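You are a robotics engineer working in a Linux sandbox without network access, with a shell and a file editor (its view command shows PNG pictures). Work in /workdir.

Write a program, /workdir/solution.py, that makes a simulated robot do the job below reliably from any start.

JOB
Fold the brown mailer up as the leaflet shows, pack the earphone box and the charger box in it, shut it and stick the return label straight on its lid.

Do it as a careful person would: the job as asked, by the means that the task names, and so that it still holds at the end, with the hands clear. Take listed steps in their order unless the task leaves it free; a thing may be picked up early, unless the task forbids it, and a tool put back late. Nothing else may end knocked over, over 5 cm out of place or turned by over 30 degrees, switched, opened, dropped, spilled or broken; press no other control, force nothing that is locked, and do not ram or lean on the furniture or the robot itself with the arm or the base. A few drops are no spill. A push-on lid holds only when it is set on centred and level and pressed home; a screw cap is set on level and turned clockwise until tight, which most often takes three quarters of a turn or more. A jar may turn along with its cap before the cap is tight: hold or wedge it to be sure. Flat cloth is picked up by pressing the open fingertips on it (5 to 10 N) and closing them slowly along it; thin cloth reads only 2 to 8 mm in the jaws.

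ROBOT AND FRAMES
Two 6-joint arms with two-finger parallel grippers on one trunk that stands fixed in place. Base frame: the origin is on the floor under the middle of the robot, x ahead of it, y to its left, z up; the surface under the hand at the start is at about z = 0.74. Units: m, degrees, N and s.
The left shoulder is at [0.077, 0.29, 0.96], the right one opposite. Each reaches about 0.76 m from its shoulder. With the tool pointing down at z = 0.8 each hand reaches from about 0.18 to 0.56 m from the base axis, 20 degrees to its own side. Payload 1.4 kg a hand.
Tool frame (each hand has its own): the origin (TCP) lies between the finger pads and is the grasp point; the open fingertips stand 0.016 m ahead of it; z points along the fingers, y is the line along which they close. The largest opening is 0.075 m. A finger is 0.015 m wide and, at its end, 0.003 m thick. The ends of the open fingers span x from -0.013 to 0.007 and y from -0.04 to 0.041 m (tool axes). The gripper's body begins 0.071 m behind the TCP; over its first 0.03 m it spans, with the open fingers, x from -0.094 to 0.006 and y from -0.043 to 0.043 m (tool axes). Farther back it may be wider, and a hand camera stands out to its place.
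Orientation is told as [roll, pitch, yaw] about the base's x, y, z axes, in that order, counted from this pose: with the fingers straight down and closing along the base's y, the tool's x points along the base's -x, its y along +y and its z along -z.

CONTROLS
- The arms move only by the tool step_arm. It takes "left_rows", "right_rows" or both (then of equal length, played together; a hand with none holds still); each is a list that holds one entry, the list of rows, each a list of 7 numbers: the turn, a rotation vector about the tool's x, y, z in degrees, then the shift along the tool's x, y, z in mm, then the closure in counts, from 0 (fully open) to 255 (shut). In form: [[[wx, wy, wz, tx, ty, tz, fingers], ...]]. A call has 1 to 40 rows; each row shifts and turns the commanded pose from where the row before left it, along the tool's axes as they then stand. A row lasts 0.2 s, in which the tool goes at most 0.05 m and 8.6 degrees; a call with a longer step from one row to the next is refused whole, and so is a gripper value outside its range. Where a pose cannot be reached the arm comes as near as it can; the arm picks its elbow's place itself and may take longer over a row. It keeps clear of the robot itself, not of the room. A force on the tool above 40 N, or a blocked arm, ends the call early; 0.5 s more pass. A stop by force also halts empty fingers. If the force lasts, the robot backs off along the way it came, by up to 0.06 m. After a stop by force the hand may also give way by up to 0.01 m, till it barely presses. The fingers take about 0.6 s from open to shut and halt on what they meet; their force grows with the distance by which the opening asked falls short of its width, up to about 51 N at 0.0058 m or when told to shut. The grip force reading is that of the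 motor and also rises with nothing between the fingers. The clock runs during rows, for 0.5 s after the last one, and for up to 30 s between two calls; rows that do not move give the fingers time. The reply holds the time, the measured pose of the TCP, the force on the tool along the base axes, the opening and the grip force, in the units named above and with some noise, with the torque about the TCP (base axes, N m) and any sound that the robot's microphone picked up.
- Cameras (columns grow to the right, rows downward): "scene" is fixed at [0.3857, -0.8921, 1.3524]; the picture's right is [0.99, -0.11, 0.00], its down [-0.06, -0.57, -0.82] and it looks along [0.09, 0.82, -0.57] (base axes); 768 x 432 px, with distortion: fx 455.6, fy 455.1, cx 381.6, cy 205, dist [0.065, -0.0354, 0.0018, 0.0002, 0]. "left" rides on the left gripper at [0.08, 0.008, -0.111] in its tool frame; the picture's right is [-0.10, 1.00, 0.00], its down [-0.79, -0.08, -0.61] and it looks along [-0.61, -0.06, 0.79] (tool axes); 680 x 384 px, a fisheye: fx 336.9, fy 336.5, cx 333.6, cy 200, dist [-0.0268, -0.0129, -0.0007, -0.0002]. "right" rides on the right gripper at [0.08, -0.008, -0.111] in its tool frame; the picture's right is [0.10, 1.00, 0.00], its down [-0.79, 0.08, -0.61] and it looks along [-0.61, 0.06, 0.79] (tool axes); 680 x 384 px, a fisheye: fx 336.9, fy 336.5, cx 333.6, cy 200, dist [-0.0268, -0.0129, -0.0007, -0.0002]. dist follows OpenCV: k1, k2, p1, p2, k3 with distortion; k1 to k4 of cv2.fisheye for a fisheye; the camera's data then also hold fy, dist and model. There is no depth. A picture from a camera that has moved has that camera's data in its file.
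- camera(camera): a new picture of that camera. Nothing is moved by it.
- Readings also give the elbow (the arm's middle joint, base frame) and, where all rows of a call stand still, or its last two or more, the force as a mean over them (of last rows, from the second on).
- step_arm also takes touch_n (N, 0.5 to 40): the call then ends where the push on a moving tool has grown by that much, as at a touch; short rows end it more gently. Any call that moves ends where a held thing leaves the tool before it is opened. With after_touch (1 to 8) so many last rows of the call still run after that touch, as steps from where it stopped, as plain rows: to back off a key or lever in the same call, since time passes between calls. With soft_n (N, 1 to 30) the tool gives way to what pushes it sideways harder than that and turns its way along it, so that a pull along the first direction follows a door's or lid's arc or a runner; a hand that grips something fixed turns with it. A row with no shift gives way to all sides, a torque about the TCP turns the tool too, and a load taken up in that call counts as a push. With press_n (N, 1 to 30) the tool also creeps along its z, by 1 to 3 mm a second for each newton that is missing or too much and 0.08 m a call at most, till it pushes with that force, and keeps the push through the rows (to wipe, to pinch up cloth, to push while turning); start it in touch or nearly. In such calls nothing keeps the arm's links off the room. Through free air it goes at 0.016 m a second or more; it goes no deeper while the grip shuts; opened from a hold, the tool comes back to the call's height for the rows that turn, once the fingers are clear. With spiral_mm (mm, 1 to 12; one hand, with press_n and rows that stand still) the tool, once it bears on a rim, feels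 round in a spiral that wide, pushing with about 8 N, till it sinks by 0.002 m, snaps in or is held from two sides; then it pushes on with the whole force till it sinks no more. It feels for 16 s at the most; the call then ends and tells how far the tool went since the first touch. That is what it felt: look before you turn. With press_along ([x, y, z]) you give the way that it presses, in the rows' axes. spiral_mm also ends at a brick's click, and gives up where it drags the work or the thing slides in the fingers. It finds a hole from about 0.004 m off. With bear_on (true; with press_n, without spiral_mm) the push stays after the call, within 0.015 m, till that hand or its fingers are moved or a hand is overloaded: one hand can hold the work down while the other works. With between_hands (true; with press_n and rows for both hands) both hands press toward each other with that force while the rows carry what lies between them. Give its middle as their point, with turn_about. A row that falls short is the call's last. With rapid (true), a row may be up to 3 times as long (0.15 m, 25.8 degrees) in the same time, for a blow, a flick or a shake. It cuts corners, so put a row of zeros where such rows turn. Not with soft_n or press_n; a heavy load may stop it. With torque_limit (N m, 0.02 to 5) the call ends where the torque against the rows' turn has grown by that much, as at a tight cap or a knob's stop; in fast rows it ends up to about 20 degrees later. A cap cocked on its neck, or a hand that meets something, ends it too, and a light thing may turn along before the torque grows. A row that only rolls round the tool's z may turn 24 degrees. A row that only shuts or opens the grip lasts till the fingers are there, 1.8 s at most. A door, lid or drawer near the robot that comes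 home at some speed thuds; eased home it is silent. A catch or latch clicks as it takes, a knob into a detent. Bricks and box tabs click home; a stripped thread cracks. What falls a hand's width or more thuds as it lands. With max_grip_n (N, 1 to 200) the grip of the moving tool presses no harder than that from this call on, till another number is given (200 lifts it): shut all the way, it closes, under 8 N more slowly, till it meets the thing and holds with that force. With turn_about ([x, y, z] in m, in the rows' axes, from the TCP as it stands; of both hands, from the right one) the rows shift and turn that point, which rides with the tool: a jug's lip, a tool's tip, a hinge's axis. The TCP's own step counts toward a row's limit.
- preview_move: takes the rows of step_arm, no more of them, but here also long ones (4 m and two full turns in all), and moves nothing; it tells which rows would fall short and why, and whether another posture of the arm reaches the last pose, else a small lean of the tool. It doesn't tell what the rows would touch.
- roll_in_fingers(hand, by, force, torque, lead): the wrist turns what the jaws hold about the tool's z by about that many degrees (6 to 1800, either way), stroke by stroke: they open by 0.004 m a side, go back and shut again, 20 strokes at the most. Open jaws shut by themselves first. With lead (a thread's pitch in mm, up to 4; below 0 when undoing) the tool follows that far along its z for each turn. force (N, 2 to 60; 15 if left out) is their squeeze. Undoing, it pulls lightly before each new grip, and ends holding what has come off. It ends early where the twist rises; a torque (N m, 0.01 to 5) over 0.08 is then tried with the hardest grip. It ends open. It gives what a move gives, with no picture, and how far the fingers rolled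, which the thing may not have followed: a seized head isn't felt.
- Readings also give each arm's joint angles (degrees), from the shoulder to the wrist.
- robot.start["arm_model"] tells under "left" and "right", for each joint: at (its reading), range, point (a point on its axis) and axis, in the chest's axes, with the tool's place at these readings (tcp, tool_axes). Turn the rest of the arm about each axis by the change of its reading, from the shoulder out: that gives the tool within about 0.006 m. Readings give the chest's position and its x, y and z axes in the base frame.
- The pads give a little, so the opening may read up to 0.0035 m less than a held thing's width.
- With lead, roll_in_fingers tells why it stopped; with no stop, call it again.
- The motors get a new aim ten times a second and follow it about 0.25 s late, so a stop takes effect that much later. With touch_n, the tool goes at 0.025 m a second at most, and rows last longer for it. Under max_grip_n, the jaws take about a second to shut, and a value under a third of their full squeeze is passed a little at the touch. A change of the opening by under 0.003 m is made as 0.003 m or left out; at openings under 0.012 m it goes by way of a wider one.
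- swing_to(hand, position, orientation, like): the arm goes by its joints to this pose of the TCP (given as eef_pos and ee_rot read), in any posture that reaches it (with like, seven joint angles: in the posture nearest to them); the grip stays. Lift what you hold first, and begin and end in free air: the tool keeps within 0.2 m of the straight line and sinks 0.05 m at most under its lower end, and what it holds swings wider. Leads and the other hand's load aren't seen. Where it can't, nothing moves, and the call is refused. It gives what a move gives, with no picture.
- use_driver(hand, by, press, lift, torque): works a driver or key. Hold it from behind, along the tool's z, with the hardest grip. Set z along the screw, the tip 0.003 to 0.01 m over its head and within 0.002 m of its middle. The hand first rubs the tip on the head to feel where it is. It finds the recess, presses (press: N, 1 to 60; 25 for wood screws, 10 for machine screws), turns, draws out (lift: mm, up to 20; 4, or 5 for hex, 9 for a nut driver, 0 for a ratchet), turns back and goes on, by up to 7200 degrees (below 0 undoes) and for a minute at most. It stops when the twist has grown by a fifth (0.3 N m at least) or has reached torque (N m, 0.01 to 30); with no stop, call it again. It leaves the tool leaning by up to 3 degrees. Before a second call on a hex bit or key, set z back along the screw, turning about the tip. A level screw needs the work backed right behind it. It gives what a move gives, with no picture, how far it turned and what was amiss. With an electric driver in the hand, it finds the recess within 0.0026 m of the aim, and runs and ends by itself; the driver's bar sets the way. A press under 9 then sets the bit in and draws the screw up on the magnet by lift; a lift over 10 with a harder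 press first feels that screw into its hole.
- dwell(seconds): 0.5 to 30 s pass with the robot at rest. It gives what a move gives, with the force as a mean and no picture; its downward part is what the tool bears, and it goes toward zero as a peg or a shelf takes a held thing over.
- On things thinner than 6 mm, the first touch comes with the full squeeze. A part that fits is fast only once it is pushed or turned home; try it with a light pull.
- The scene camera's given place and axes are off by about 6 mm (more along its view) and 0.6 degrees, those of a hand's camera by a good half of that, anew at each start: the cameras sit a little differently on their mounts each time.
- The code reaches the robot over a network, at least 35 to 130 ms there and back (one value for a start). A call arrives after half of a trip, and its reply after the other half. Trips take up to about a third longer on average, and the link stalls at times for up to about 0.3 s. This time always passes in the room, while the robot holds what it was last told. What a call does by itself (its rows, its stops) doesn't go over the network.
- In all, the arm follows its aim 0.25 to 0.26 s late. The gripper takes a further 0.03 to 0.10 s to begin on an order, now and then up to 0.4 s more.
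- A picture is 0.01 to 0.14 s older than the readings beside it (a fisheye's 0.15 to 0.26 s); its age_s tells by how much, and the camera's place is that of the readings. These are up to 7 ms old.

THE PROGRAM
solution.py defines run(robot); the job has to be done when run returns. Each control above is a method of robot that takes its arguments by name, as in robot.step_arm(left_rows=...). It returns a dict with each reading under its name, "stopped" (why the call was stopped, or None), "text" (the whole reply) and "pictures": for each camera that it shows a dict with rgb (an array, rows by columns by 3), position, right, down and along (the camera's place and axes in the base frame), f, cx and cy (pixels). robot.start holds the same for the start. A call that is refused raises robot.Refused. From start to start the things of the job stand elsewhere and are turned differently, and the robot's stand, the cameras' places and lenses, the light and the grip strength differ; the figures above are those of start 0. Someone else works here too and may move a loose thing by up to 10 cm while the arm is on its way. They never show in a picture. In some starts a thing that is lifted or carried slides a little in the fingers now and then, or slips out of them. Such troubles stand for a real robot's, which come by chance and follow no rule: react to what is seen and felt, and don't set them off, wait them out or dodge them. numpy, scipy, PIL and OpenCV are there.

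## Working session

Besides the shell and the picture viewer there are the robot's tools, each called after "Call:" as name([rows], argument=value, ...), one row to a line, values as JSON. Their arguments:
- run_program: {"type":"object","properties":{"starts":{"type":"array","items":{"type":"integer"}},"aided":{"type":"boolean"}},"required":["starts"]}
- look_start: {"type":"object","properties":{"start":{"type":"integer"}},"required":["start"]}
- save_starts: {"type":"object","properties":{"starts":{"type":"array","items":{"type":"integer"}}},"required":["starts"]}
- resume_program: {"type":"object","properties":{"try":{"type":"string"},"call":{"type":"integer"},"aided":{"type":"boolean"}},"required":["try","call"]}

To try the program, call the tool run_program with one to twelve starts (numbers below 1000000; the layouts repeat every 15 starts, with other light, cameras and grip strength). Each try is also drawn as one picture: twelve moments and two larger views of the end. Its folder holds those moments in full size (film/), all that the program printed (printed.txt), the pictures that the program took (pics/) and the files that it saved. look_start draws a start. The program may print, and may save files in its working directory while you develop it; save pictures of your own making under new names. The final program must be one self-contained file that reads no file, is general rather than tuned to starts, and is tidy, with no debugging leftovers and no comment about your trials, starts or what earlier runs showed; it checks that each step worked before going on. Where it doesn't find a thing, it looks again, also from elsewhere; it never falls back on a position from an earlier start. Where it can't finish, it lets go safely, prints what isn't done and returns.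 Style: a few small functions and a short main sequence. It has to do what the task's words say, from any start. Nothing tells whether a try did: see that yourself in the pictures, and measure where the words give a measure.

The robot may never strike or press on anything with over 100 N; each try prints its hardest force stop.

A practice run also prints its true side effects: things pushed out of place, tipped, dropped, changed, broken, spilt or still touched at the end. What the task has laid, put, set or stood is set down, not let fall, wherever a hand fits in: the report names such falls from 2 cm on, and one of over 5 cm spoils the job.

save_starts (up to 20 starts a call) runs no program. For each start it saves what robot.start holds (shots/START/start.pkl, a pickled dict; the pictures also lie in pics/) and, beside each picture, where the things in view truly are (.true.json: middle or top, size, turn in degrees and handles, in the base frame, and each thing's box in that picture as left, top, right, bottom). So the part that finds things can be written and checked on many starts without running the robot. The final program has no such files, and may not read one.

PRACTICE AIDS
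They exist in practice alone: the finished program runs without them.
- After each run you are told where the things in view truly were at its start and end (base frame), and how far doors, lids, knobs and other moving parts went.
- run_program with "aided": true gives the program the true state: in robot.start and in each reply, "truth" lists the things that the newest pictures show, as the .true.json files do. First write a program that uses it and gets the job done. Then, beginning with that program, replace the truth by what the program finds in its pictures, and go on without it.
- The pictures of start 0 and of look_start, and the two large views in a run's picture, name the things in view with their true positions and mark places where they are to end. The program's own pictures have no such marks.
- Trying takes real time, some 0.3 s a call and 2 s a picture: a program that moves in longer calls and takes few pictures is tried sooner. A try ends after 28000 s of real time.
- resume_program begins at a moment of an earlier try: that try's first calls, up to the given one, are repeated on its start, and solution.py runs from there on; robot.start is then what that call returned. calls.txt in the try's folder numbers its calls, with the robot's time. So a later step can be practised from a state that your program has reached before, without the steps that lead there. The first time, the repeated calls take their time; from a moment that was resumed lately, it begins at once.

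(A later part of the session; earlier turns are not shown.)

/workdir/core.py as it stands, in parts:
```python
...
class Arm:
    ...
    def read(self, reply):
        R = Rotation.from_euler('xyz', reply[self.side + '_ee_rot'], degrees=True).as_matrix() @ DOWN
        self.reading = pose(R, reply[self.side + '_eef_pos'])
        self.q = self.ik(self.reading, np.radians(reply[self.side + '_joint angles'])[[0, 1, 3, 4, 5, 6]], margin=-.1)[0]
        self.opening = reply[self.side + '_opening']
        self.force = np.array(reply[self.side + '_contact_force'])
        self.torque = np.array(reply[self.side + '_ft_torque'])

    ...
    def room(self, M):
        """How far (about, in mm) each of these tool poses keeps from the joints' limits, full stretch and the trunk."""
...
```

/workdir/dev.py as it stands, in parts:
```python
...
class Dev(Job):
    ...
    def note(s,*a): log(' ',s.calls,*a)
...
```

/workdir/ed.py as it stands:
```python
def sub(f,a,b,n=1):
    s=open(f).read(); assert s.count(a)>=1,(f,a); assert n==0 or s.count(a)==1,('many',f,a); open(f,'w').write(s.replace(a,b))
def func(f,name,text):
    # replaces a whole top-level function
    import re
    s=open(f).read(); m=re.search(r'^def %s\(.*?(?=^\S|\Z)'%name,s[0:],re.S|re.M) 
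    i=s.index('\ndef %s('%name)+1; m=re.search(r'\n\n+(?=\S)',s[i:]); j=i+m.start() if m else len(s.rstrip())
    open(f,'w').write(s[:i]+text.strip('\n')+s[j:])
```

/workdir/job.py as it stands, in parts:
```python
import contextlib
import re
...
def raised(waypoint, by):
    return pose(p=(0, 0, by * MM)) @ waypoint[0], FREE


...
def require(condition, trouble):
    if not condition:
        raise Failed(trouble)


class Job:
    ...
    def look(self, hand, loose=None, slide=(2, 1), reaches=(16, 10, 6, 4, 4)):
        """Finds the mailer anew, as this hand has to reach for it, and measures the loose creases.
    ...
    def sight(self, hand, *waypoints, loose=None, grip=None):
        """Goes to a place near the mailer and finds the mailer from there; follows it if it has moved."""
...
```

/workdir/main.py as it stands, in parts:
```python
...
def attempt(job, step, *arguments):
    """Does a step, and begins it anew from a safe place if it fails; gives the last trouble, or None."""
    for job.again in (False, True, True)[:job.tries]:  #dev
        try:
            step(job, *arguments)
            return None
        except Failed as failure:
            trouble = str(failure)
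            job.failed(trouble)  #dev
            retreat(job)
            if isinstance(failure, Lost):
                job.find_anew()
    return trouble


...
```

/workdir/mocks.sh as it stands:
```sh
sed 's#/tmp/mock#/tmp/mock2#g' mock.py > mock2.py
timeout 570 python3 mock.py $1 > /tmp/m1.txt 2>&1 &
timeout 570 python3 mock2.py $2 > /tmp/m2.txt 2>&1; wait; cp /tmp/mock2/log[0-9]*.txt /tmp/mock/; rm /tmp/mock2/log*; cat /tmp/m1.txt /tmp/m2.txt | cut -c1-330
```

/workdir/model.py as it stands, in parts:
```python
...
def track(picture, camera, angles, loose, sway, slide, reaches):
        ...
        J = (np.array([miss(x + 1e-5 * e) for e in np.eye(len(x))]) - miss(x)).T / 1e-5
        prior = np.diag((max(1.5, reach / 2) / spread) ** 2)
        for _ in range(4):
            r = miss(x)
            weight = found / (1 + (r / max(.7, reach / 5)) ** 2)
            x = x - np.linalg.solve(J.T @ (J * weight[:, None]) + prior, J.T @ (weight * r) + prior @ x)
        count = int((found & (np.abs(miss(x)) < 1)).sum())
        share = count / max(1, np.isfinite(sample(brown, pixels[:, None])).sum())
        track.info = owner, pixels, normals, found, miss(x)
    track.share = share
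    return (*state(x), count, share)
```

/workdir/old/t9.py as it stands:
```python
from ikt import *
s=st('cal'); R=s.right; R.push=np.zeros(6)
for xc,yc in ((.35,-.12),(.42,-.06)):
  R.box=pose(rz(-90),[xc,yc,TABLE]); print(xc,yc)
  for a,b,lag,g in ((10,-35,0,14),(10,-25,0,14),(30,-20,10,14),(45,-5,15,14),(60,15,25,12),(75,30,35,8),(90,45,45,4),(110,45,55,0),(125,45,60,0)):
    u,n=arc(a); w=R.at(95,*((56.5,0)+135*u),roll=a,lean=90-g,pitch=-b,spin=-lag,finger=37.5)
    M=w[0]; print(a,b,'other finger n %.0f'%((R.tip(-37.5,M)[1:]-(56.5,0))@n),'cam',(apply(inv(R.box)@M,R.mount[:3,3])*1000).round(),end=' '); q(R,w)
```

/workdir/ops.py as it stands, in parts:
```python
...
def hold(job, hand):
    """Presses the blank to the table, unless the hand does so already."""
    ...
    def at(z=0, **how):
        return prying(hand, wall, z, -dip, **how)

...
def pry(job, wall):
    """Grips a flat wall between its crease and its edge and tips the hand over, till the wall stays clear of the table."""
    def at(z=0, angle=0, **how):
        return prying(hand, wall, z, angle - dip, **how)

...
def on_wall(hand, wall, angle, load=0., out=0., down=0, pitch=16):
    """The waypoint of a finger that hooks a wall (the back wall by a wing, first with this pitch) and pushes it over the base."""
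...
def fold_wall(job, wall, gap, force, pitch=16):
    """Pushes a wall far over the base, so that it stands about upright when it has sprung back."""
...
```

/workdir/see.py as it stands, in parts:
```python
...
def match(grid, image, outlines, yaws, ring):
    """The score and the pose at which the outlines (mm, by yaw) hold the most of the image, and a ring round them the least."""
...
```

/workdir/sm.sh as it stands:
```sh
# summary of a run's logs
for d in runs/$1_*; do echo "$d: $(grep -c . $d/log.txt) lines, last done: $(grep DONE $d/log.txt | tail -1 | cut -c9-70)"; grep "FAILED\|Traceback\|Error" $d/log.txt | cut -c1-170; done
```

```bash
cd /workdir; cat > /tmp/e.py <<'EOF'
from ed import *
func('ops.py','fold_back','''
def back_stands(job):
    hand = job.right
    job.sight(hand, hand.at(230, 0, 150, 65, 30), hand.at(190, 0, 100, 75, 30), loose={'back': (78, 60, 44, 28, 12), 'lid': 3, 'front': 4})
    return job.angles['back'] > 62


def fold_back(job):
    def hook(pitch):
        return on_wall(hand, 'back', job.angles['back'], out=10, pitch=pitch)

    hand = job.right
    hold(job, job.left)
    if job.again and back_stands(job):
        return
    if job.again and job.angles['back'] < 20:
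        pry(job, 'back')
    if job.angles['back'] < 25:
        job.sight(hand, hand.at(120, 50, 130), hand.at(150, 160, 100, 0, 25, 20), loose={'back': 4}, grip=SHUT)
    else:
        job.go(hand, hand.at(230, 0, 150, 65, 30), hand.at(220, 80, 200, 0, 18, 20), grip=SHUT)
    pitch = next((pitch for pitch in (16, 21, 26, 31) if hand.room(raised(hook(pitch), 45)[0]) > 10), 36)
    job.note('hook pitch', pitch)  #dev
    job.go(hand, raised(hook(pitch), 45), max_grip_n=200)
    if job.angles['back'] < 25:
        job.look(hand, {'back': 4})
    fold_wall(job, 'back', 10, 13, pitch)
    job.go(hand, hand.at(220, 80, 185, 0, 18, 20), speed=38, spin=7)
    require(back_stands(job), 'the back wall does not stand')
''')
EOF
PYTHONPATH=. python3 /tmp/e.py
cat > build.py <<'EOF'
import re,sys
out=[]
for name in 'core model see job plan ops main'.split():
    lines=[]
    for l in open(name+'.py').read().split('\n'):
        if 'for job.again in' in l: l=l.replace('[:job.tries]:  #dev',':')
        if l.endswith('#dev') or 'track.info' in l or 'track.share' in l or re.match(r'from \w+ import \*',l) or l in('import contextlib','import re'): continue
        lines.append(l)
    out.append('\n'.join(lines).strip('\n'))
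head='''"""Folds a mailer from its blank, packs two small boxes in it, shuts it and sticks a label on its lid."""
import contextlib
import re

'''
open(sys.argv[1] if len(sys.argv)>1 else 'final.py','w').write(head+'\n\n\n'.join(out)+'\n')
EOF
python3 build.py; python3 -m pyflakes final.py 2>&1 | head; python3 -c "import final"; wc final.py; cat mock.py | head -90; cat solution.py
```

```text
python3.13: No module named pyflakes
  1978  13759 102214 final.py
# kinematic stand-in for smoke tests: the world is what the job believes
import os; os.environ['OMP_NUM_THREADS']=os.environ['OPENBLAS_NUM_THREADS']='1'
from t9 import *
import dev, inspect
class Mock:
    class Refused(Exception): pass
    def __init__(m,i):
        m.world=offline(i); m.start=dict(m.world.robot.start); m.t=0; m.op={'left':75,'right':75}; m.job=None; m.near={}
    def callers(m): return [f.name for f in traceback.extract_stack()]
    def reply(m,text=''):
        r={'t':m.t,'text':text,'stopped':None}
        for h in m.job.hands:
            M=h.fk(h.wanted); s=h.side
            r.update({s+'_eef_pos':M[:3,3],s+'_ee_rot':Rotation.from_matrix(M[:3,:3]@DOWN).as_euler('xyz',degrees=True),s+'_joint angles':np.insert(np.degrees(h.wanted),2,0),s+'_opening':m.op[s]*MM,s+'_contact_force':np.zeros(3),s+'_ft_torque':np.zeros(3)})
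        return r
    def step_arm(m,**kw):
        c=m.callers()
        for s in m.op:
            if s+'_rows' in kw:
                rows=kw[s+'_rows'][0]; assert 0<len(rows)<=40; g=rows[-1][6]; assert isinstance(g,int) and 0<=g<=255
                w={'pry':63,'grip_wall':63,'take_box':48,'pack':48,'park':48,'latch_side':9,'grip_side':9,'fold_left_side':9,'fold_right_side':9,'bring_round':9,'fold_wing':5.4,'hold_lid':2,'take_lid':2,'fold_flap':2,'fold_wings':2}
                m.op[s]=max(75*(1-g/255),([w[k] for k in c[::-1] if k in w]+[0])[0]*(g==255))
        m.t+=.5+.2*len(rows)
        return m.reply('heard: click, click' if 'latch_side' in c else '')
    def swing_to(m,**kw): return m.reply()
    def camera(m,camera):
        j=m.job; p=dict(m.start['pictures'][camera]); h=getattr(j,camera,None); C=h.now@h.given_mount if h else camera_pose(p)
        known='find the other things' in j.done; w=j if known else m.world; E=m.world.site.edges
        im=np.full(p['rgb'].shape,.6,np.float32)
        def poly(P,col):
            P=np.array(P); P=np.concatenate([np.linspace(a,b,12) for a,b in zip(P,np.roll(P,-1,0))])
            cv2.fillPoly(im,[np.rint(project(p,C,P)*8).clip(-1e5,1e5).astype(np.int32)],col,cv2.LINE_8,3)
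        x0,y1,y0,x1=E['near'][0,3],E['left'][1,3],E['right'][1,3],E['leaflet'][0,3]
        poly([(x0,y0,TABLE),(x1,y0,TABLE),(x1,y1,TABLE),(x0,y1,TABLE)],(1,1,1)); poly([(x1,y0,TABLE),(x1+.1,y0,TABLE+.2),(x1+.1,y1,TABLE+.2),(x1,y1,TABLE)],(1.3,1.25,1.1))
        A=dict(w.angles); f=[x for x in traceback.extract_stack() if x.name in('is_up','fold_flap','shut_lid') and '(' in x.line.split('loose')[-1] and 'loose' in x.line and 'watcher' not in x.line]
        if f: A.update({'is_up':{'front' if j.angles.get('back',0)>9 else 'back':16},'fold_flap':{'flap':66},'shut_lid':{'lid':91}}[f[0].name])
        for n,M in fold(A).items():
            for z in (0,1.5,3): poly(apply(w.box@M,np.c_[PANELS[n][3],[z]*len(PANELS[n][3])]*MM),(.8,.62,.45))
        T=dict(w.site.things)
        if 'pack' in m.callers() and 'take_box' not in m.callers():
            n=[n for n in SLOTS if n not in j.done][0]; T[n]=j.left.now@inv(on_box(j.left,np.eye(4),PACKING,3)[0]) if j.carried else j.box@pose(p=(-SLOTS[n]*MM,0,.003))
        for n,col in zip(BOXES,((.15,.6,.6),(1,.45,.15))):
            for z in np.linspace(0,BOXES[n][2],8): poly(apply(T[n],rectangle(*BOXES[n][:2],z)*MM),col)
        F=T['label']
        for z in np.linspace(0,74,12)*(C[2,3]>.87 or 'label' in str(m.callers())): poly(apply(F,(rectangle(120,118,z)+(0,40,0))*MM),(.2,.2,.2))
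        if 'stick_label' in m.callers() or 'smooth_label' in m.callers() or 'take_label' in m.callers() and j.left.grip+j.right.grip>=255 and SHUT in (j.left.grip,j.right.grip): F=label_spot(j.right)@pose(p=(0,0,-.005))
        poly(apply(F,rectangle(60,85,75)*MM),(1.2,1.2,1.2))
        for y in range(-30,31,15): poly(apply(F,(rectangle(44,3,75)+(0,y,0))*MM),(.1,.1,.1))
        p['rgb']=(im*j.white[camera]).clip(0,255).astype(np.uint8)
        return {'pictures':{camera:p}}
def watch(m,j):
    # reports how near the hands come to each other and to the things
    adv=Arm.advance
    def advance(h,M,push,give):
        S=adv(h,M,push,give); o=j.left if h is j.right else j.right; c=[f for f in m.callers() if f not in('advance','move','go','sight','insist','<dictcomp>','callers','view','look')][-1]
        P=apply(M,hand_points(75*(1-h.grip/255)))
        checks={'hand':cKDTree(P).query(apply(o.goal,hand_points(75*(1-o.grip/255))))[0].min()/MM-35,'room':h.room(M)+3,'site':m.world.site.clearance(P[(P[:,2]<.95)]).min()-3 if (P[:,2]<.95).any() and 'label' not in c else 9}
        for k,v in checks.items():
            if v<0: m.near[c,h.side[0],k]=min(m.near.get((c,h.side[0],k),0),round(float(v)))
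            if v<-4: log('  NEAR',c,h.side[0],k,'%.0f'%v,h.tip(0,M).round(),np.degrees(h.parts[0]).round(),np.round(h.parts[1:]))
        return S
    Hand.advance=advance
if __name__=='__main__':
    os.makedirs('/tmp/mock',exist_ok=True)
    for i in map(int,sys.argv[1:]):
        os.chdir('/workdir'); LOG[0]=None; m=Mock(i); os.chdir('/tmp/mock'); open('log.txt','w'); t0=time.time()
        j=m.job=Dev(m); j.aided=False; j.reply=m.start; Dev.dump=lambda s,tag: log('==',tag,s.reply['t']); import plan; plan.mount_shift=lambda *a: np.zeros(3)
        watch(m,j); steps(j,tries=1); os.rename('log.txt','log%d.txt'%i)
        print(i,'t %.0f calls %d real %.0f'%(m.t,j.calls,time.time()-t0),' '.join('%s/%s/%s%d'%(*k,v) for k,v in m.near.items()))
import os; os.environ['OMP_NUM_THREADS']=os.environ['OPENBLAS_NUM_THREADS']='1'
import sys; sys.path.insert(0,'/workdir')
import dev
def run(robot):
    dev.steps(dev.begin(robot),None,tries=2)
```

```bash
cd /workdir; sed -i 's/def advance(h,M,push,give):/def advance(h,M,push):/; s/S=adv(h,M,push,give)/S=adv(h,M,push)/' mock.py; sed -i 's/tries=2/tries=3/' solution.py; sh mocks.sh "0" "4"; tail -3 /tmp/mock/log0.txt /tmp/mock/log4.txt | cut -c1-200
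```

```text
0 t 630 calls 498 real 76 
4 t 618 calls 488 real 70 
tail: option used in invalid context -- 3
```

Call:
run_program(starts=[300,301,302,304], aided=true)

```text
start 300: the program ran to its end; ended at 836 s after 578 calls; force stops 0; side effects: none; picture: runs/083_start300/film.png
truly, at the start (base frame, m): brown mailer middle [0.408, -0.189, 0.741], turned -163.0 degrees; earphone box middle [0.379, 0.149, 0.749], turned -128.0 degrees; brown mailer inside top [0.41, -0.192, 0.743], turned -163.0 degrees; charger box middle [0.389, 0.008, 0.75], turned 146.0 degrees; return label middle [0.587, 0.131, 0.815], turned -89.0 degrees; brown mailer right outer wall middle [0.287, -0.226, 0.741], turned to -0.0 degrees (shut 90.0, open 0.0); brown mailer right wall top middle [0.252, -0.236, 0.741], turned to -0.0 degrees (shut 90.0, open 0.0); brown mailer right back ear middle [0.324, -0.307, 0.741], turned to 0.0 degrees (shut 90.0, open 0.0); brown mailer right front ear middle [0.273, -0.137, 0.741], turned to -0.0 degrees (shut 90.0, open 0.0); brown mailer back wall middle [0.435, -0.275, 0.741], turned to -0.0 degrees (shut 90.0, open 0.0); brown mailer right inner wall middle [0.217, -0.247, 0.741], turned to -0.0 degrees (shut 90.0, open 0.0); brown mailer front wall middle [0.382, -0.103, 0.741], turned to 0.0 degrees (shut 90.0, open 0.0); brown mailer right lid wing middle [0.358, -0.39, 0.741], turned to 0.0 degrees (shut 90.0, open 0.0); brown mailer lid middle [0.46, -0.359, 0.741], turned to -0.0 degrees (shut 90.0, open 0.0); brown mailer left outer wall middle [0.53, -0.152, 0.741], turned to -0.0 degrees (shut 90.0, open 0.0); brown mailer left back ear middle [0.544, -0.24, 0.741], turned to 0.0 degrees (shut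 90.0, open 0.0)
truly, at the end (base frame, m): return label middle [0.39, -0.087, 0.808], turned -102.0 degrees; brown mailer right wall top middle [0.374, -0.154, 0.809], turned to 80.9 degrees (shut 90.0, open 0.0); brown mailer right outer wall middle [0.374, -0.157, 0.775], turned to 89.7 degrees (shut 90.0, open 0.0); brown mailer right inner wall middle [0.375, -0.15, 0.777], turned to 98.4 degrees (shut 90.0, open 0.0); brown mailer lid middle [0.395, -0.066, 0.806], turned to 91.5 degrees (shut 90.0, open 0.0); brown mailer front wall middle [0.339, -0.053, 0.775], turned to 89.4 degrees (shut 90.0, open 0.0); brown mailer tuck flap middle [0.342, -0.054, 0.774], turned to 88.2 degrees (shut 90.0, open 0.0); brown mailer back wall middle [0.449, -0.078, 0.775], turned to 91.0 degrees (shut 90.0, open 0.0); brown mailer left wall top middle [0.414, 0.022, 0.809], turned to 81.5 degrees (shut 90.0, open 0.0); brown mailer left outer wall middle [0.415, 0.026, 0.775], turned to 89.6 degrees (shut 90.0, open 0.0); brown mailer left inner wall middle [0.414, 0.019, 0.777], turned to 97.8 degrees (shut 90.0, open 0.0); orange day flag middle [0.632, 0.355, 0.77], turned -90.0 degrees; green day flag middle [0.632, 0.293, 0.77], turned -90.0 degrees; purple day flag middle [0.632, 0.417, 0.77], turned -90.0 degrees; label feeder middle [0.627, 0.132, 0.777], turned -89.0 degrees; flag stand middle [0.672, 0.355, 0.751], turned -90.0 degrees
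truly, parts that move: brown mailer right outer wall turns from 90 (shut) to 0 (open) degrees: -0 at the start, -0.1 to 90.4 on the way, 89.7 at the end; brown mailer right wall top turns from 90 (shut) to 0 (open) degrees: -0 at the start, -0.1 to 99 on the way, 80.9 at the end; brown mailer right back ear turns from 90 (shut) to 0 (open) degrees: 0 at the start, -18.6 to 151.1 on the way, 89.5 at the end; brown mailer right front ear turns from 90 (shut) to 0 (open) degrees: -0 at the start, -60.3 to 172 on the way, 89.5 at the end; brown mailer back wall turns from 90 (shut) to 0 (open) degrees: -0 at the start, -0 to 145.7 on the way, 91 at the end; brown mailer right inner wall turns from 90 (shut) to 0 (open) degrees: -0 at the start, -0 to 104.8 on the way, 98.4 at the end; brown mailer front wall turns from 90 (shut) to 0 (open) degrees: 0 at the start, 0 to 158.9 on the way, 89.4 at the end; brown mailer right lid wing turns from 90 (shut) to 0 (open) degrees: 0 at the start, 0 to 172 on the way, 103.1 at the end

start 301: the program ran to its end; ended at 786 s after 545 calls; force stops 0; side effects: none; picture: runs/083_start301/film.png
truly, at the start (base frame, m): brown mailer middle [0.421, -0.155, 0.741], turned -119.0 degrees; earphone box middle [0.441, 0.124, 0.749], turned 139.0 degrees; brown mailer inside top [0.424, -0.157, 0.743], turned -119.0 degrees; charger box middle [0.536, 0.212, 0.75], turned 85.0 degrees; return label middle [0.625, 0.112, 0.815], turned -64.0 degrees; brown mailer front wall middle [0.343, -0.112, 0.741], turned to 0.0 degrees (shut 90.0, open 0.0); brown mailer right front ear middle [0.288, -0.213, 0.741], turned to -0.0 degrees (shut 90.0, open 0.0); brown mailer right outer wall middle [0.359, -0.266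, 0.741], turned to -0.0 degrees (shut 90.0, open 0.0); brown mailer left front ear middle [0.399, -0.012, 0.741], turned to -0.0 degrees (shut 90.0, open 0.0); brown mailer right wall top middle [0.341, -0.298, 0.741], turned to 0.0 degrees (shut 90.0, open 0.0); brown mailer right inner wall middle [0.324, -0.33, 0.741], turned to 0.0 degrees (shut 90.0, open 0.0); brown mailer left outer wall middle [0.483, -0.044, 0.741], turned to -0.0 degrees (shut 90.0, open 0.0); brown mailer back wall middle [0.5, -0.199, 0.741], turned to -0.0 degrees (shut 90.0, open 0.0); brown mailer right back ear middle [0.443, -0.299, 0.741], turned to 0.0 degrees (shut 90.0, open 0.0); brown mailer left wall top middle [0.501, -0.012, 0.741], turned to 0.0 degrees (shut 90.0, open 0.0); brown mailer left inner wall middle [0.518, 0.02, 0.741], turned to 0.0 degrees (shut 90.0, open 0.0)
truly, at the end (base frame, m): return label middle [0.381, -0.1, 0.808], turned -103.0 degrees; brown mailer right wall top middle [0.367, -0.169, 0.809], turned to 80.9 degrees (shut 90.0, open 0.0); brown mailer right outer wall middle [0.367, -0.172, 0.775], turned to 89.7 degrees (shut 90.0, open 0.0); brown mailer right inner wall middle [0.368, -0.165, 0.777], turned to 98.4 degrees (shut 90.0, open 0.0); brown mailer right lid wing middle [0.372, -0.156, 0.782], turned to 103.0 degrees (shut 90.0, open 0.0); brown mailer lid middle [0.388, -0.081, 0.806], turned to 91.4 degrees (shut 90.0, open 0.0); brown mailer front wall middle [0.333, -0.068, 0.775], turned to 89.4 degrees (shut 90.0, open 0.0); brown mailer tuck flap middle [0.336, -0.069, 0.774], turned to 88.2 degrees (shut 90.0, open 0.0); brown mailer back wall middle [0.442, -0.094, 0.775], turned to 91.0 degrees (shut 90.0, open 0.0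); brown mailer left wall top middle [0.408, 0.007, 0.809], turned to 80.5 degrees (shut 90.0, open 0.0); brown mailer left outer wall middle [0.409, 0.01, 0.775], turned to 89.7 degrees (shut 90.0, open 0.0); brown mailer left inner wall middle [0.408, 0.003, 0.777], turned to 98.8 degrees (shut 90.0, open 0.0); green day flag middle [0.682, 0.393, 0.77], turned -90.0 degrees; orange day flag middle [0.682, 0.455, 0.77], turned -90.0 degrees; label feeder middle [0.661, 0.13, 0.777], turned -64.0 degrees
truly, parts that move: brown mailer front wall turns from 90 (shut) to 0 (open) degrees: 0 at the start, 0 to 162 on the way, 89.4 at the end; brown mailer right front ear turns from 90 (shut) to 0 (open) degrees: -0 at the start, -71.6 to 172 on the way, 89.5 at the end; brown mailer right outer wall turns from 90 (shut) to 0 (open) degrees: -0 at the start, -0.1 to 90.4 on the way, 89.7 at the end; brown mailer left front ear turns from 90 (shut) to 0 (open) degrees: -0 at the start, -71.6 to 163.6 on the way, 89.5 at the end; brown mailer right wall top turns from 90 (shut) to 0 (open) degrees: 0 at the start, 0 to 99.3 on the way, 80.9 at the end; brown mailer right inner wall turns from 90 (shut) to 0 (open) degrees: 0 at the start, 0 to 109.1 on the way, 98.4 at the end; brown mailer left outer wall turns from 90 (shut) to 0 (open) degrees: -0 at the start, -0.7 to 90.4 on the way, 89.7 at the end; brown mailer back wall turns from 90 (shut) to 0 (open) degrees: -0 at the start, -0 to 146.1 on the way, 91 at the end

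start 302: the program ran to its end; ended at 852 s after 591 calls; force stops 0; side effects: none; picture: runs/083_start302/film.png
truly, at the start (base frame, m): brown mailer middle [0.476, -0.173, 0.741], turned -176.0 degrees; earphone box middle [0.359, 0.197, 0.749], turned 2.0 degrees; brown mailer inside top [0.477, -0.177, 0.743], turned -176.0 degrees; charger box middle [0.368, 0.036, 0.75], turned 29.0 degrees; return label middle [0.52, 0.122, 0.815], turned -121.0 degrees; brown mailer right outer wall middle [0.35, -0.182, 0.741], turned to -0.0 degrees (shut 90.0, open 0.0); brown mailer right wall top middle [0.313, -0.185, 0.741], turned to -0.0 degrees (shut 90.0, open 0.0); brown mailer right inner wall middle [0.277, -0.187, 0.741], turned to -0.0 degrees (shut 90.0, open 0.0); brown mailer right back ear middle [0.368, -0.27, 0.741], turned to 0.0 degrees (shut 90.0, open 0.0); brown mailer right front ear middle [0.355, -0.093, 0.741], turned to -0.0 degrees (shut 90.0, open 0.0); brown mailer back wall middle [0.483, -0.263, 0.741], turned to -0.0 degrees (shut 90.0, open 0.0); brown mailer front wall middle [0.47, -0.083, 0.741], turned to 0.0 degrees (shut 90.0, open 0.0); brown mailer right lid wing middle [0.383, -0.359, 0.741], turned to 0.0 degrees (shut 90.0, open 0.0); brown mailer lid middle [0.49, -0.351, 0.741], turned to -0.0 degrees (shut 90.0, open 0.0); brown mailer left outer wall middle [0.603, -0.163, 0.741], turned to -0.0 degrees (shut 90.0, open 0.0); brown mailer left back ear middle [0.598, -0.252, 0.741], turned to 0.0 degrees (shut 90.0, open 0.0)
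truly, at the end (base frame, m): brown mailer middle [0.385, -0.046, 0.741], turned -89.0 degrees; return label middle [0.379, -0.064, 0.808], turned -89.0 degrees; brown mailer right wall top middle [0.386, -0.136, 0.809], turned to 80.5 degrees (shut 90.0, open 0.0); brown mailer right outer wall middle [0.386, -0.139, 0.775], turned to 89.7 degrees (shut 90.0, open 0.0); brown mailer right inner wall middle [0.386, -0.132, 0.777], turned to 98.8 degrees (shut 90.0, open 0.0); brown mailer right lid wing middle [0.387, -0.122, 0.782], turned to 103.1 degrees (shut 90.0, open 0.0); brown mailer lid middle [0.385, -0.046, 0.806], turned to 91.4 degrees (shut 90.0, open 0.0); brown mailer left wall top middle [0.383, 0.044, 0.809], turned to 81.6 degrees (shut 90.0, open 0.0); brown mailer front wall middle [0.328, -0.047, 0.775], turned to 89.4 degrees (shut 90.0, open 0.0); brown mailer tuck flap middle [0.331, -0.047, 0.774], turned to 88.2 degrees (shut 90.0, open 0.0); brown mailer left front ear middle [0.351, 0.044, 0.774], turned to 89.5 degrees (shut 90.0, open 0.0); brown mailer left outer wall middle [0.383, 0.048, 0.775], turned to 89.6 degrees (shut 90.0, open 0.0); brown mailer left inner wall middle [0.383, 0.041, 0.777], turned to 97.7 degrees (shut 90.0, open 0.0); brown mailer left lid wing middle [0.385, 0.032, 0.782], turned to 99.9 degrees (shut 90.0, open 0.0); brown mailer back wall middle [0.44, -0.045, 0.775], turned to 91.0 degrees (shut 90.0, open 0.0); label feeder middle [0.555, 0.101, 0.777], turned -121.0 degrees
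truly, parts that move: brown mailer right outer wall turns from 90 (shut) to 0 (open) degrees: -0 at the start, -0.1 to 90.4 on the way, 89.7 at the end; brown mailer right wall top turns from 90 (shut) to 0 (open) degrees: -0 at the start, -0.1 to 99.4 on the way, 80.5 at the end; brown mailer right inner wall turns from 90 (shut) to 0 (open) degrees: -0 at the start, -0.1 to 110.1 on the way, 98.8 at the end; brown mailer right back ear turns from 90 (shut) to 0 (open) degrees: 0 at the start, -18.5 to 159.7 on the way, 89.5 at the end; brown mailer right front ear turns from 90 (shut) to 0 (open) degrees: -0 at the start, -56.8 to 170.6 on the way, 89.5 at the end; brown mailer back wall turns from 90 (shut) to 0 (open) degrees: -0 at the start, -0 to 145.6 on the way, 91 at the end; brown mailer front wall turns from 90 (shut) to 0 (open) degrees: 0 at the start, 0 to 157.8 on the way, 89.4 at the end; brown mailer right lid wing turns from 90 (shut) to 0 (open) degrees: 0 at the start, 0 to 172 on the way, 103.1 at the end

start 304: the program ran to its end; ended at 603 s after 426 calls; force stops 0; side effects: none; picture: runs/083_start304/film.png
truly, at the start (base frame, m): brown mailer middle [0.382, -0.039, 0.741], turned -83.0 degrees; earphone box middle [0.484, 0.298, 0.749], turned 139.0 degrees; brown mailer inside top [0.386, -0.039, 0.743], turned -83.0 degrees; charger box middle [0.584, 0.174, 0.75], turned -110.0 degrees; return label middle [0.66, 0.264, 0.815], turned -93.0 degrees; brown mailer front wall middle [0.293, -0.05, 0.741], turned to -0.0 degrees (shut 90.0, open 0.0); brown mailer left inner wall middle [0.359, 0.159, 0.741], turned to 0.0 degrees (shut 90.0, open 0.0); brown mailer right front ear middle [0.307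, -0.164, 0.741], turned to -0.0 degrees (shut 90.0, open 0.0); brown mailer left wall top middle [0.363, 0.123, 0.741], turned to 0.0 degrees (shut 90.0, open 0.0); brown mailer left front ear middle [0.28, 0.065, 0.741], turned to -0.0 degrees (shut 90.0, open 0.0); brown mailer left outer wall middle [0.367, 0.087, 0.741], turned to -0.0 degrees (shut 90.0, open 0.0); brown mailer right outer wall middle [0.396, -0.166, 0.741], turned to -0.0 degrees (shut 90.0, open 0.0); brown mailer right wall top middle [0.4, -0.202, 0.741], turned to 0.0 degrees (shut 90.0, open 0.0); brown mailer left back ear middle [0.457, 0.085, 0.741], turned to 0.0 degrees (shut 90.0, open 0.0); brown mailer back wall middle [0.471, -0.029, 0.741], turned to -0.0 degrees (shut 90.0, open 0.0); brown mailer right inner wall middle [0.405, -0.238, 0.741], turned to 0.0 degrees (shut 90.0, open 0.0)
truly, at the end (base frame, m): brown mailer middle [0.356, -0.121, 0.741], turned -102.0 degrees; earphone box middle [0.484, 0.298, 0.749], turned 139.0 degrees; brown mailer inside top [0.36, -0.122, 0.743], turned -102.0 degrees; charger box middle [0.584, 0.174, 0.75], turned -110.0 degrees; return label middle [0.66, 0.264, 0.815], turned -93.0 degrees; brown mailer right lid wing middle [0.414, -0.242, 0.861], turned to 1.0 degrees (shut 90.0, open 0.0); brown mailer right inner wall middle [0.316, -0.318, 0.742], turned to -0.0 degrees (shut 90.0, open 0.0); brown mailer right wall top middle [0.324, -0.282, 0.742], turned to 0.6 degrees (shut 90.0, open 0.0); brown mailer right back ear middle [0.376, -0.22, 0.778], turned to 83.1 degrees (shut 90.0, open 0.0); brown mailer right outer wall middle [0.331, -0.246, 0.742], turned to 0.2 degrees (shut 90.0, open 0.0); brown mailer right front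 ear middle [0.301, -0.204, 0.778], turned to 85.8 degrees (shut 90.0, open 0.0); brown mailer tuck flap middle [0.452, -0.141, 0.944], turned to 0.2 degrees (shut 90.0, open 0.0); brown mailer lid middle [0.436, -0.138, 0.861], turned to 1.3 degrees (shut 90.0, open 0.0); brown mailer back wall middle [0.419, -0.134, 0.774], turned to 77.7 degrees (shut 90.0, open 0.0); brown mailer front wall middle [0.295, -0.109, 0.774], turned to 79.6 degrees (shut 90.0, open 0.0); brown mailer left wall top middle [0.384, 0.013, 0.796], turned to 38.8 degrees (shut 90.0, open 0.0)
truly, parts that move: brown mailer front wall turns from 90 (shut) to 0 (open) degrees: -0 at the start, -0.1 to 140.6 on the way, 79.6 at the end; brown mailer left inner wall turns from 90 (shut) to 0 (open) degrees: 0 at the start, 0 to 121.7 on the way, 72 at the end; brown mailer right front ear turns from 90 (shut) to 0 (open) degrees: -0 at the start, -8.6 to 168 on the way, 85.8 at the end; brown mailer left wall top turns from 90 (shut) to 0 (open) degrees: 0 at the start, -0.5 to 74.8 on the way, 38.8 at the end; brown mailer left front ear turns from 90 (shut) to 0 (open) degrees: -0 at the start, -8.6 to 171.3 on the way, 87.6 at the end; brown mailer left outer wall turns from 90 (shut) to 0 (open) degrees: -0 at the start, -0.8 to 92 on the way, 50.5 at the end; brown mailer right outer wall turns from 90 (shut) to 0 (open) degrees: -0 at the start, -0.1 to 0.7 on the way, 0.2 at the end; brown mailer right wall top turns from 90 (shut) to 0 (open) degrees: 0 at the start, 0 to 0.8 on the way, 0.6 at the end
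gave up: fold the left side the left tabs have not clicked home
```

```bash
cd /workdir; sh sm.sh 083; sed -n '/DONE lay the blank/,$p' runs/083_start304/log.txt | cut -c1-220
```

```text
runs/083_start300: 240 lines, last done: 
runs/083_start301: 223 lines, last done: 
runs/083_start302: 253 lines, last done: 
runs/083_start304: 174 lines, last done: turn the left ears in (cpu 2) resume at 235 t 365.1
!! FAILED 300 the left tabs have not clicked home ['fold_left_side:334', 'latch_side:304', 'require:85']
!! FAILED 355 the left tabs have not clicked home ['fold_left_side:334', 'latch_side:304', 'require:85']
!! FAILED 415 the left tabs have not clicked home ['fold_left_side:334', 'latch_side:304', 'require:85']
== DONE lay the blank out (cpu 10) resume at 86 t 122.2
look 89 l  242 0.88 d [-0.9 -2.7 -1.9] box [ 373. -178.] -90 true [ 384. -176.] -89.0 
look 93 r  112 0.58 d [-1.   3.6  0.9] box [ 369. -179.] -89 true [ 384. -176.] -89.0 
look 96 r  107 0.55 d [-1.5 -0.3 -0.4] box [ 369. -179.] -90 true [ 384. -176.] -89.0 
  99 dip 3.1 on edge -0.39 26 [108.8 121.5  -4.9] [108.3  57.6  -2.4] [-1.3  1.2 23. ]
edge     100 r tip [108.8 120.5  -5. ] goal [111.  119.4  -0.4] F [ 0.3 -0.1 20.6] op 61.9
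top      101 r tip [106.   78.4  24.1] goal [110.9  89.6  38.1] F [-1.5  0.6 14.8] op 31.2
look 107 r  212 0.92 d [ 0.7 -2.  -1.1] box [ 372. -180.] -90 true [ 385. -176.] -89.0 back 0(0)
look 110 r  110 0.57 d [1.3 0.4 2.3] box [ 370. -178.] -89 true [ 385. -176.] -89.0 
look 113 r  105 0.54 d [ 0.1 -0.5 -0.9] box [ 370. -178.] -89 true [ 385. -176.] -89.0 
  116 dip 3.1 on edge 0.26 26 [108.4 121.7  -5. ] [108.3  57.8  -2.4] [ 0.9 -0.6 21. ]
  117 dip 2.8 on edge -0.55 26 [108.7 121.4  -5.1] [108.6  57.5  -2.6] [ 0.6  2.1 22.6]
edge     118 r tip [108.5 120.7  -4.9] goal [111.  119.6  -0.1] F [-0.1  1.5 20.1] op 62.3
top      119 r tip [108.5  83.5  30.4] goal [110.9  92.   41. ] F [-1.1 -1.  13.9] op 38.8
look 125 r  196 0.85 d [-1.2 -0.7 -2. ] box [ 372. -180.] -90 true [ 385. -176.] -89.0 back 2(3)
look 128 r  106 0.55 d [ 1.8 -0.5  2.2] box [ 371. -179.] -89 true [ 385. -176.] -89.0 
look 131 r  103 0.53 d [ 0.5 -0.1 -0.7] box [ 371. -179.] -89 true [ 385. -176.] -89.0 
  134 dip 3.1 on edge 0.73 26 [108.1 120.9  -5.5] [107.9  56.9  -2.8] [ 0.9 -2.  22.3]
  135 dip 2.6 on edge -0.15 26 [108.  120.8  -5.4] [107.8  56.8  -2.8] [ 0.3  0.9 22. ]
edge     136 r tip [108.3 119.8  -5.3] goal [111.  119.4   0.1] F [-0.4  0.8 20.3] op 61.9
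top      137 r tip [108.   95.9  45.3] goal [110.9  99.1  48.9] F [-1.  -0.4 16.2] op 60.0
look 143 r  146 0.65 d [-1.   0.5 -1.4] box [ 372. -180.] -90 true [ 385. -176.] -89.0 back 16(17)
== DONE crease the back wall (cpu 4) resume at 142 t 209.3
look 147 r  71 0.58 d [ 8.2 -0.7 -2.1] box [ 371. -174.] -90 true [ 385. -176.] -89.0 
look 150 r  67 0.70 d [ 1.1 -0.3 -0.4] box [ 371. -174.] -90 true [ 385. -176.] -89.0 
  153 dip 3.8 on edge -0.83 21 [  43.5 -126.3   -3.9] [ 43.8 -60.    0.1] [-0.5  0.6 17.1]
  154 dip 4.0 on edge -0.87 21 [  43.5 -126.3   -3.9] [ 43.8 -60.    0.1] [-0.6  1.9 17.2]
  155 dip 4.2 on edge -0.90 21 [  43.1 -126.    -4.2] [ 43.4 -59.7   0.3] [ 0.5  1.  16.5]
  156 dip 4.4 on edge -0.86 21 [  42.9 -125.5   -4.3] [ 43.3 -59.2   0.1] [ 0.1  1.  14.7]
edge     157 r tip [  42.8 -125.2   -4.6] goal [  45.  -122.3   -2. ] F [ 0.4  2.3 14.1] op 65.4
top      158 r tip [ 45.8 -98.9  41.4] goal [  44.9 -101.8   48.9] F [ 2.3 -2.  15.8] op 63.1
look 165 r  149 0.68 d [-7.7  0.7  1.7] box [ 372. -180.] -90 true [ 385. -176.] -89.0 front 18(18)
== DONE crease the front wall (cpu 1) resume at 164 t 238.8
look 168 r  124 0.75 d [7.9 1.6 0.7] box [ 370. -173.] -90 true [ 385. -176.] -89.0 front 19(18)
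bite     169 r tip [ -18.8 -116.1    9.5] goal [ -20.  -119.8    9.7] F [ 0.3 -4.4  1.5] op 74.9
  170 level 30
over 31 21.0 177 r tip [-12.5 -35.9   7.9] goal [-20.   -4.4  24.7] F [-2.4 -1.9 24.4] op 74.9
  ANG  178 ([0.393, -0.176, 0.741], -87.0, 0) back=17 front=137 Lfronte=-5 Rfronte=-5
look 182 r  121 0.62 d [-10.5 -27.5   1.2] box [ 391. -181.] -86 true [ 401. -176.] -86.0 front 78(79) Rfronte -29(-1) Lfronte -30(-1)
look 185 r  146 0.75 d [ 0.7 -0.3  0.6] box [ 392. -181.] -86 true [ 401. -176.] -86.0 front 79(79) Rfronte -2(-1) Lfronte -30(-1)
== DONE stand the front wall up (cpu 2) resume at 184 t 265.8
look 188 r  115 0.83 d [-0.5  3.5  1. ] box [ 389. -182.] -86 true [ 401. -176.] -86.0 back 15(16)
  188 hook pitch 26
look 192 r  73 0.80 d [2.9 3.4 2.8] box [ 388. -181.] -86 true [ 401. -176.] -86.0 back 14(16)
bite     193 r tip [ 91.3 219.8  18.3] goal [ 90.  224.1  24.5] F [0.1 6.2 0.5] op 0.0
  194 level 40
over 13 0.0 195 r tip [44.5 -4.3 36.4] goal [45.   8.7 32.6] F [ 0.3  2.  15.5] op 0.0
  ANG  196 ([0.396, -0.176, 0.741], -87.0, 0) back=145 front=79 Lbacke=-17 lid=2 Rbacke=-17 Rfronte=-1
look 202 r  97 0.56 d [ 2.2 10.5  0.3] box [ 385. -177.] -88 true [ 396. -176.] -87.0 back 79(?) lid -0(?) front 78(?)
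== DONE stand the back wall up (cpu 2) resume at 201 t 295.1
  202 best pose [ 390. -180.] -90 cost 0 now 0 room 15 @15 clear 59 support 30 free 135
look 205 r  115 0.68 d [-3.4 -1.  -1.2] box [ 386. -181.] -88 true [ 396. -176.] -87.0 back 80(?) front 79(?)
  ANG ear 208 ([0.396, -0.176, 0.742], -87.0, 0) back=62 Lfronte=-1 Rbacke=162
  ANG ear 212  front=72 Lbacke=-6 Rbacke=84 Rfronte=168
look 216 r  139 0.63 d [ 2.  -1.7  0.5] box [ 386. -179.] -87 true [ 396. -176.] -87.0 back 65(?) front 72(?) Rfronte 79(86) Rbacke 80(84)
  ANG ears 217  Rfronte=86
== DONE turn the right ears in (cpu 7) resume at 215 t 328.8
look 220 r  170 0.62 d [ 1.8 -1.2  0.7] box [ 387. -176.] -87 true [ 396. -176.] -87.0 
look 225 l  88 0.65 d [4.3 4.5 0.8] box [ 384. -180.] -87 true [ 396. -176.] -87.0 back 63(?) front 72(?)
  ANG ear 228 ([0.398, -0.176, 0.742], -87.0, 0) back=56 Lbacke=143
  ANG ear 232 ([0.401, -0.176, 0.742], -88.0, 0) front=75 Lbacke=73 Lfronte=171
look 236 l  154 0.89 d [-1.  -8.4  0.7] box [ 388. -179.] -88 true [ 401. -176.] -88.0 back 57(?) front 76(?) Lfronte 79(89) Lbacke 82(73)
  ANG ears 237  Lfronte=89
== DONE turn the left ears in (cpu 2) resume at 235 t 365.1
  239 best pose [ 390. -140.] -95 cost 0 now 34 room 15 @16 clear 88 support 39 free 98
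  241 spots [-215.  -10.  155.  -30.] cost 0
  244 stroke to [ 390. -140.] -95
look 246 r  109 0.63 d [-2.9 -1.5 -1.8] box [ 388. -147.] -94 true [ 400. -147.] -93.0 
  247 stroke to [ 390. -140.] -95
look 249 r  124 0.70 d [ 1.7  0.  -0.4] box [ 391. -140.] -95 true [ 403. -138.] -95.0 
look 254 r  101 0.66 d [ 1.8  2.5 -0.8] box [ 389. -139.] -95 true [ 403. -138.] -95.0 back 61(61) front 77(75)
look 261 r  176 0.62 d [3.4 5.  4.8] box [ 384. -135.] -96 true [ 399. -136.] -95.0 back 61(62) front 78(80)
pinch    263 r tip [ 74.3  70.8 137. ] goal [ 77.   70.4 134.9] F [0.8 2.1 0.7] op 2.3
look 266 l  143 0.70 d [-3.1  6.6  1. ] box [ 381. -131.] -95 true [ 395. -129.] -95.0 back 84(83) Louter 1(0)
  266 best pose [ 380. -140.] -95 cost 0 now 0 room 23 @2 clear 93 support 29 free 106
  ANG tilt 268 ([0.398, -0.134, 0.777], -94.0, 17) back=67 lid=-0
half     271 l tip [164.9  -1.1  96.4] goal [169.6  -6.4  86.5] F [ 1.3  0.4 -2.1] op 0.0
  ANG  272 ([0.4, -0.136, 0.742], -95.0, 0) back=83 Lbacke=77 Linner=9 Louter=40 Ltop=11 lid=2
span     274 l tip [ 93.7 -10.4  52.6] goal [95.1 -6.1 54.9] F [ 3. -1.  2.] op 64.2
  ANG  275  front=79 Lbacke=105 Lfronte=100 Linner=11 Louter=92 Ltop=42
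astride  280 l tip [85.1 -6.3 45.7] goal [95. -6. 42.] F [ 1.6 -0.6  2.6] op 50.2
  ANG  281 ([0.4, -0.136, 0.741], -95.0, 0) back=89 Lbacke=90 Lfronte=96 Linner=50 Louter=90 Ltop=72 lid=5
astride  284 l tip [88.6 -3.8 21.8] goal [95. -6. 20.] F [-2.9  2.1 -0.3] op 25.8
  ANG  285  Lfronte=89 Linner=95 Ltop=67
squeeze  287 l tip [90.8 -4.7 22.1] goal [95.5 -6.  22. ] F [-1.7  1.9 -2. ] op 8.4
  ANG  288 ([0.399, -0.133, 0.742], -95.0, 0) front=81 Linner=112
press    290 l tip [90.2 -9.  18. ] goal [95.5 -6.  20. ] F [-1.5 -0.5 10.3] op 9.1
  ANG  291 ([0.399, -0.133, 0.741], -95.0, 0) 
press    292 l tip [ 90.1 -10.4  15.9] goal [95.5 -6.  20. ] F [-1.9  0.5 13.5] op 9.1
  ANG  293  
press    294 l tip [ 91.5 -16.7   2.4] goal [95.5 -6.  20. ] F [-3.9  2.1 11.9] op 9.1
  ANG  295 ([0.398, -0.131, 0.741], -95.0, 0) lid=3
press    296 l tip [ 93.2 -19.2  -0. ] goal [95.5 -6.  20. ] F [-4.   2.6 16.3] op 9.1
  ANG  297  
press    298 l tip [ 93.1 -19.7  -0.5] goal [95.5 -6.  20. ] F [-3.   1.6 15.6] op 9.1
  ANG  299  
!! FAILED 300 the left tabs have not clicked home ['fold_left_side:334', 'latch_side:304', 'require:85']
  ANG failed 303 ([0.398, -0.131, 0.742], -95.0, 0) 
== failure resume at 300 t 450.5
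look 315 r  94 0.60 d [ 0.9  3.8 -2.9] box [ 380. -133.] -98 true [ 391. -132.] -97.0 back 80(78) front 79(80)
  322 second guess (128, np.float64(0.4429065743944637)) (130, np.float64(0.46099290780141844)) [ 377.8 -148.1] -98.55950219955729
look 322 r  128 0.44 d [-15.6   2.8  -4.9] box [ 378. -147.] -99 true [ 389. -131.] -97.0 back 77(76) front 91(80)
pinch    324 r tip [ 74.9  70.7 138.3] goal [ 77.   70.5 134.8] F [0.3 2.  2.3] op 1.9
look 328 l  88 0.53 d [-15.3   2.7  -0.5] box [ 377. -132.] -99 true [ 388. -129.] -98.0 Louter 47(45)
astride  335 l tip [ 91.1 -12.1  37.3] goal [95. -6. 42.] F [ 2.3 -0.8  0.8] op 49.8
  ANG  336 ([0.379, -0.131, 0.741], -93.0, 0) Linner=84 Ltop=50 Rwing=6
astride  339 l tip [95.  -6.9 18.8] goal [95. -6. 20.] F [-1.2  0.5  0.3] op 25.8
  ANG  340 ([0.379, -0.129, 0.741], -93.0, 0) Linner=107 Ltop=58
squeeze  342 l tip [98.1 -2.5 19.2] goal [95.5 -6.  22. ] F [-0.6  3.1 -3.5] op 8.4
  ANG  343 ([0.382, -0.123, 0.742], -96.0, 0) Linner=120 Ltop=59 Rwing=3
press    345 l tip [97.1 -7.1 14.6] goal [95.5 -6.  20. ] F [-0.5  1.6 11.3] op 9.1
  ANG  346 ([0.382, -0.123, 0.741], -96.0, 0) 
press    347 l tip [97.3 -8.5 13.1] goal [95.5 -6.  20. ] F [-1.7  1.2 13.9] op 9.1
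  ANG  348  
press    349 l tip [97.6 -9.4 10. ] goal [95.5 -6.  20. ] F [-2.3  2.1 13.7] op 9.1
  ANG  350 ([0.382, -0.122, 0.741], -96.0, 0) Linner=119 Ltop=61
press    351 l tip [ 97.8 -13.1   3.9] goal [95.5 -6.  20. ] F [-1.2  2.9 15.3] op 9.1
  ANG  352  
  NOTE 353 516.8 ['stopped in row 1 (left hand): the arm was blocked; the commanded pose is now the measured one']
press    353 l tip [97.7 -6.2  9.2] goal [97.7 -6.2  9.2] F [ 1.2 -0.6  5.8] op 9.1
  ANG  354  
!! FAILED 355 the left tabs have not clicked home ['fold_left_side:334', 'latch_side:304', 'require:85']
  ANG failed 358 ([0.378, -0.121, 0.742], -96.0, 0) 
== failure resume at 355 t 517.7
DESYNC   369 r tip [ 52.4 -61.8 102.3] goal [ 50.  -59.5 105.9] F [-0.4  0.2  0.8] op 43.7
look 371 r  116 0.68 d [ 7.5 18.7  5.9] box [ 361. -124.] -100 true [ 371. -122.] -98.0 back 79(78) front 79(80)
look 374 r  96 0.61 d [ 0.9  0.8 -0.4] box [ 359. -122.] -99 true [ 371. -122.] -98.0 back 79(78) front 80(80)
look 381 r  154 0.51 d [-9.1  4.5 -2. ] box [ 356. -129.] -100 true [ 370. -121.] -99.0 back 76(76) front 86(80)
pinch    383 r tip [ 76.3  70.2 136. ] goal [ 77.   70.4 134.8] F [-0.1  2.1  1.7] op 2.3
DESYNC   386 l tip [139.3 -12.5 148.9] goal [138.5  -6.  156.4] F [-0.3  0.1  0.5] op 74.9
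look 388 l  93 0.56 d [-5.2  3.   3.9] box [ 359. -125.] -100 true [ 363. -121.] -100.0 Louter 47(46)
astride  395 l tip [ 91.8 -11.1  37. ] goal [95. -6. 42.] F [ 2.1 -2.   1.1] op 50.2
  ANG  396 ([0.361, -0.122, 0.742], -99.0, 0) back=87 Linner=86 Ltop=47 Rwing=1
astride  399 l tip [94.2 -7.2 18.1] goal [95. -6. 20.] F [-1.5  0.1 -0.9] op 25.8
  ANG  400  Linner=108 Ltop=56
squeeze  402 l tip [94.6 -6.2 18.4] goal [95.5 -6.  22. ] F [-2.5  3.1 -2. ] op 8.4
  ANG  403 ([0.362, -0.121, 0.742], -99.0, 0) Linner=122
press    405 l tip [ 93.5 -11.1  14.3] goal [95.5 -6.  20. ] F [-1.7 -0.1 10.8] op 8.7
  ANG  406 ([0.361, -0.121, 0.741], -99.0, 0) Linner=120 Ltop=60
press    407 l tip [ 93.3 -12.6  13. ] goal [95.5 -6.  20. ] F [-1.9  0.2 12.6] op 9.1
  ANG  408  
press    409 l tip [ 93.1 -15.2   4.8] goal [95.5 -6.  20. ] F [-0.5  2.8 12.5] op 9.1
  ANG  410  
press    411 l tip [ 94.2 -18.    2.4] goal [95.5 -6.  20. ] F [-2.   3.1 16. ] op 9.1
  ANG  412  
  NOTE 413 583.8 ["left hand out of reach, approached as far as the arm can: row 1 (row 1: the arm would meet the robot's body; short by 0.004 m and 1.0 degrees)"]
press    413 l tip [ 94.1 -18.5   1.9] goal [95.5 -6.  20. ] F [-3.1  2.8 17.5] op 9.1
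  ANG  414  Linner=118 Ltop=62
!! FAILED 415 the left tabs have not clicked home ['fold_left_side:334', 'latch_side:304', 'require:85']
  ANG failed 418  
== failure resume at 415 t 585.9
GAVE UP fold the left side the left tabs have not clicked home
```

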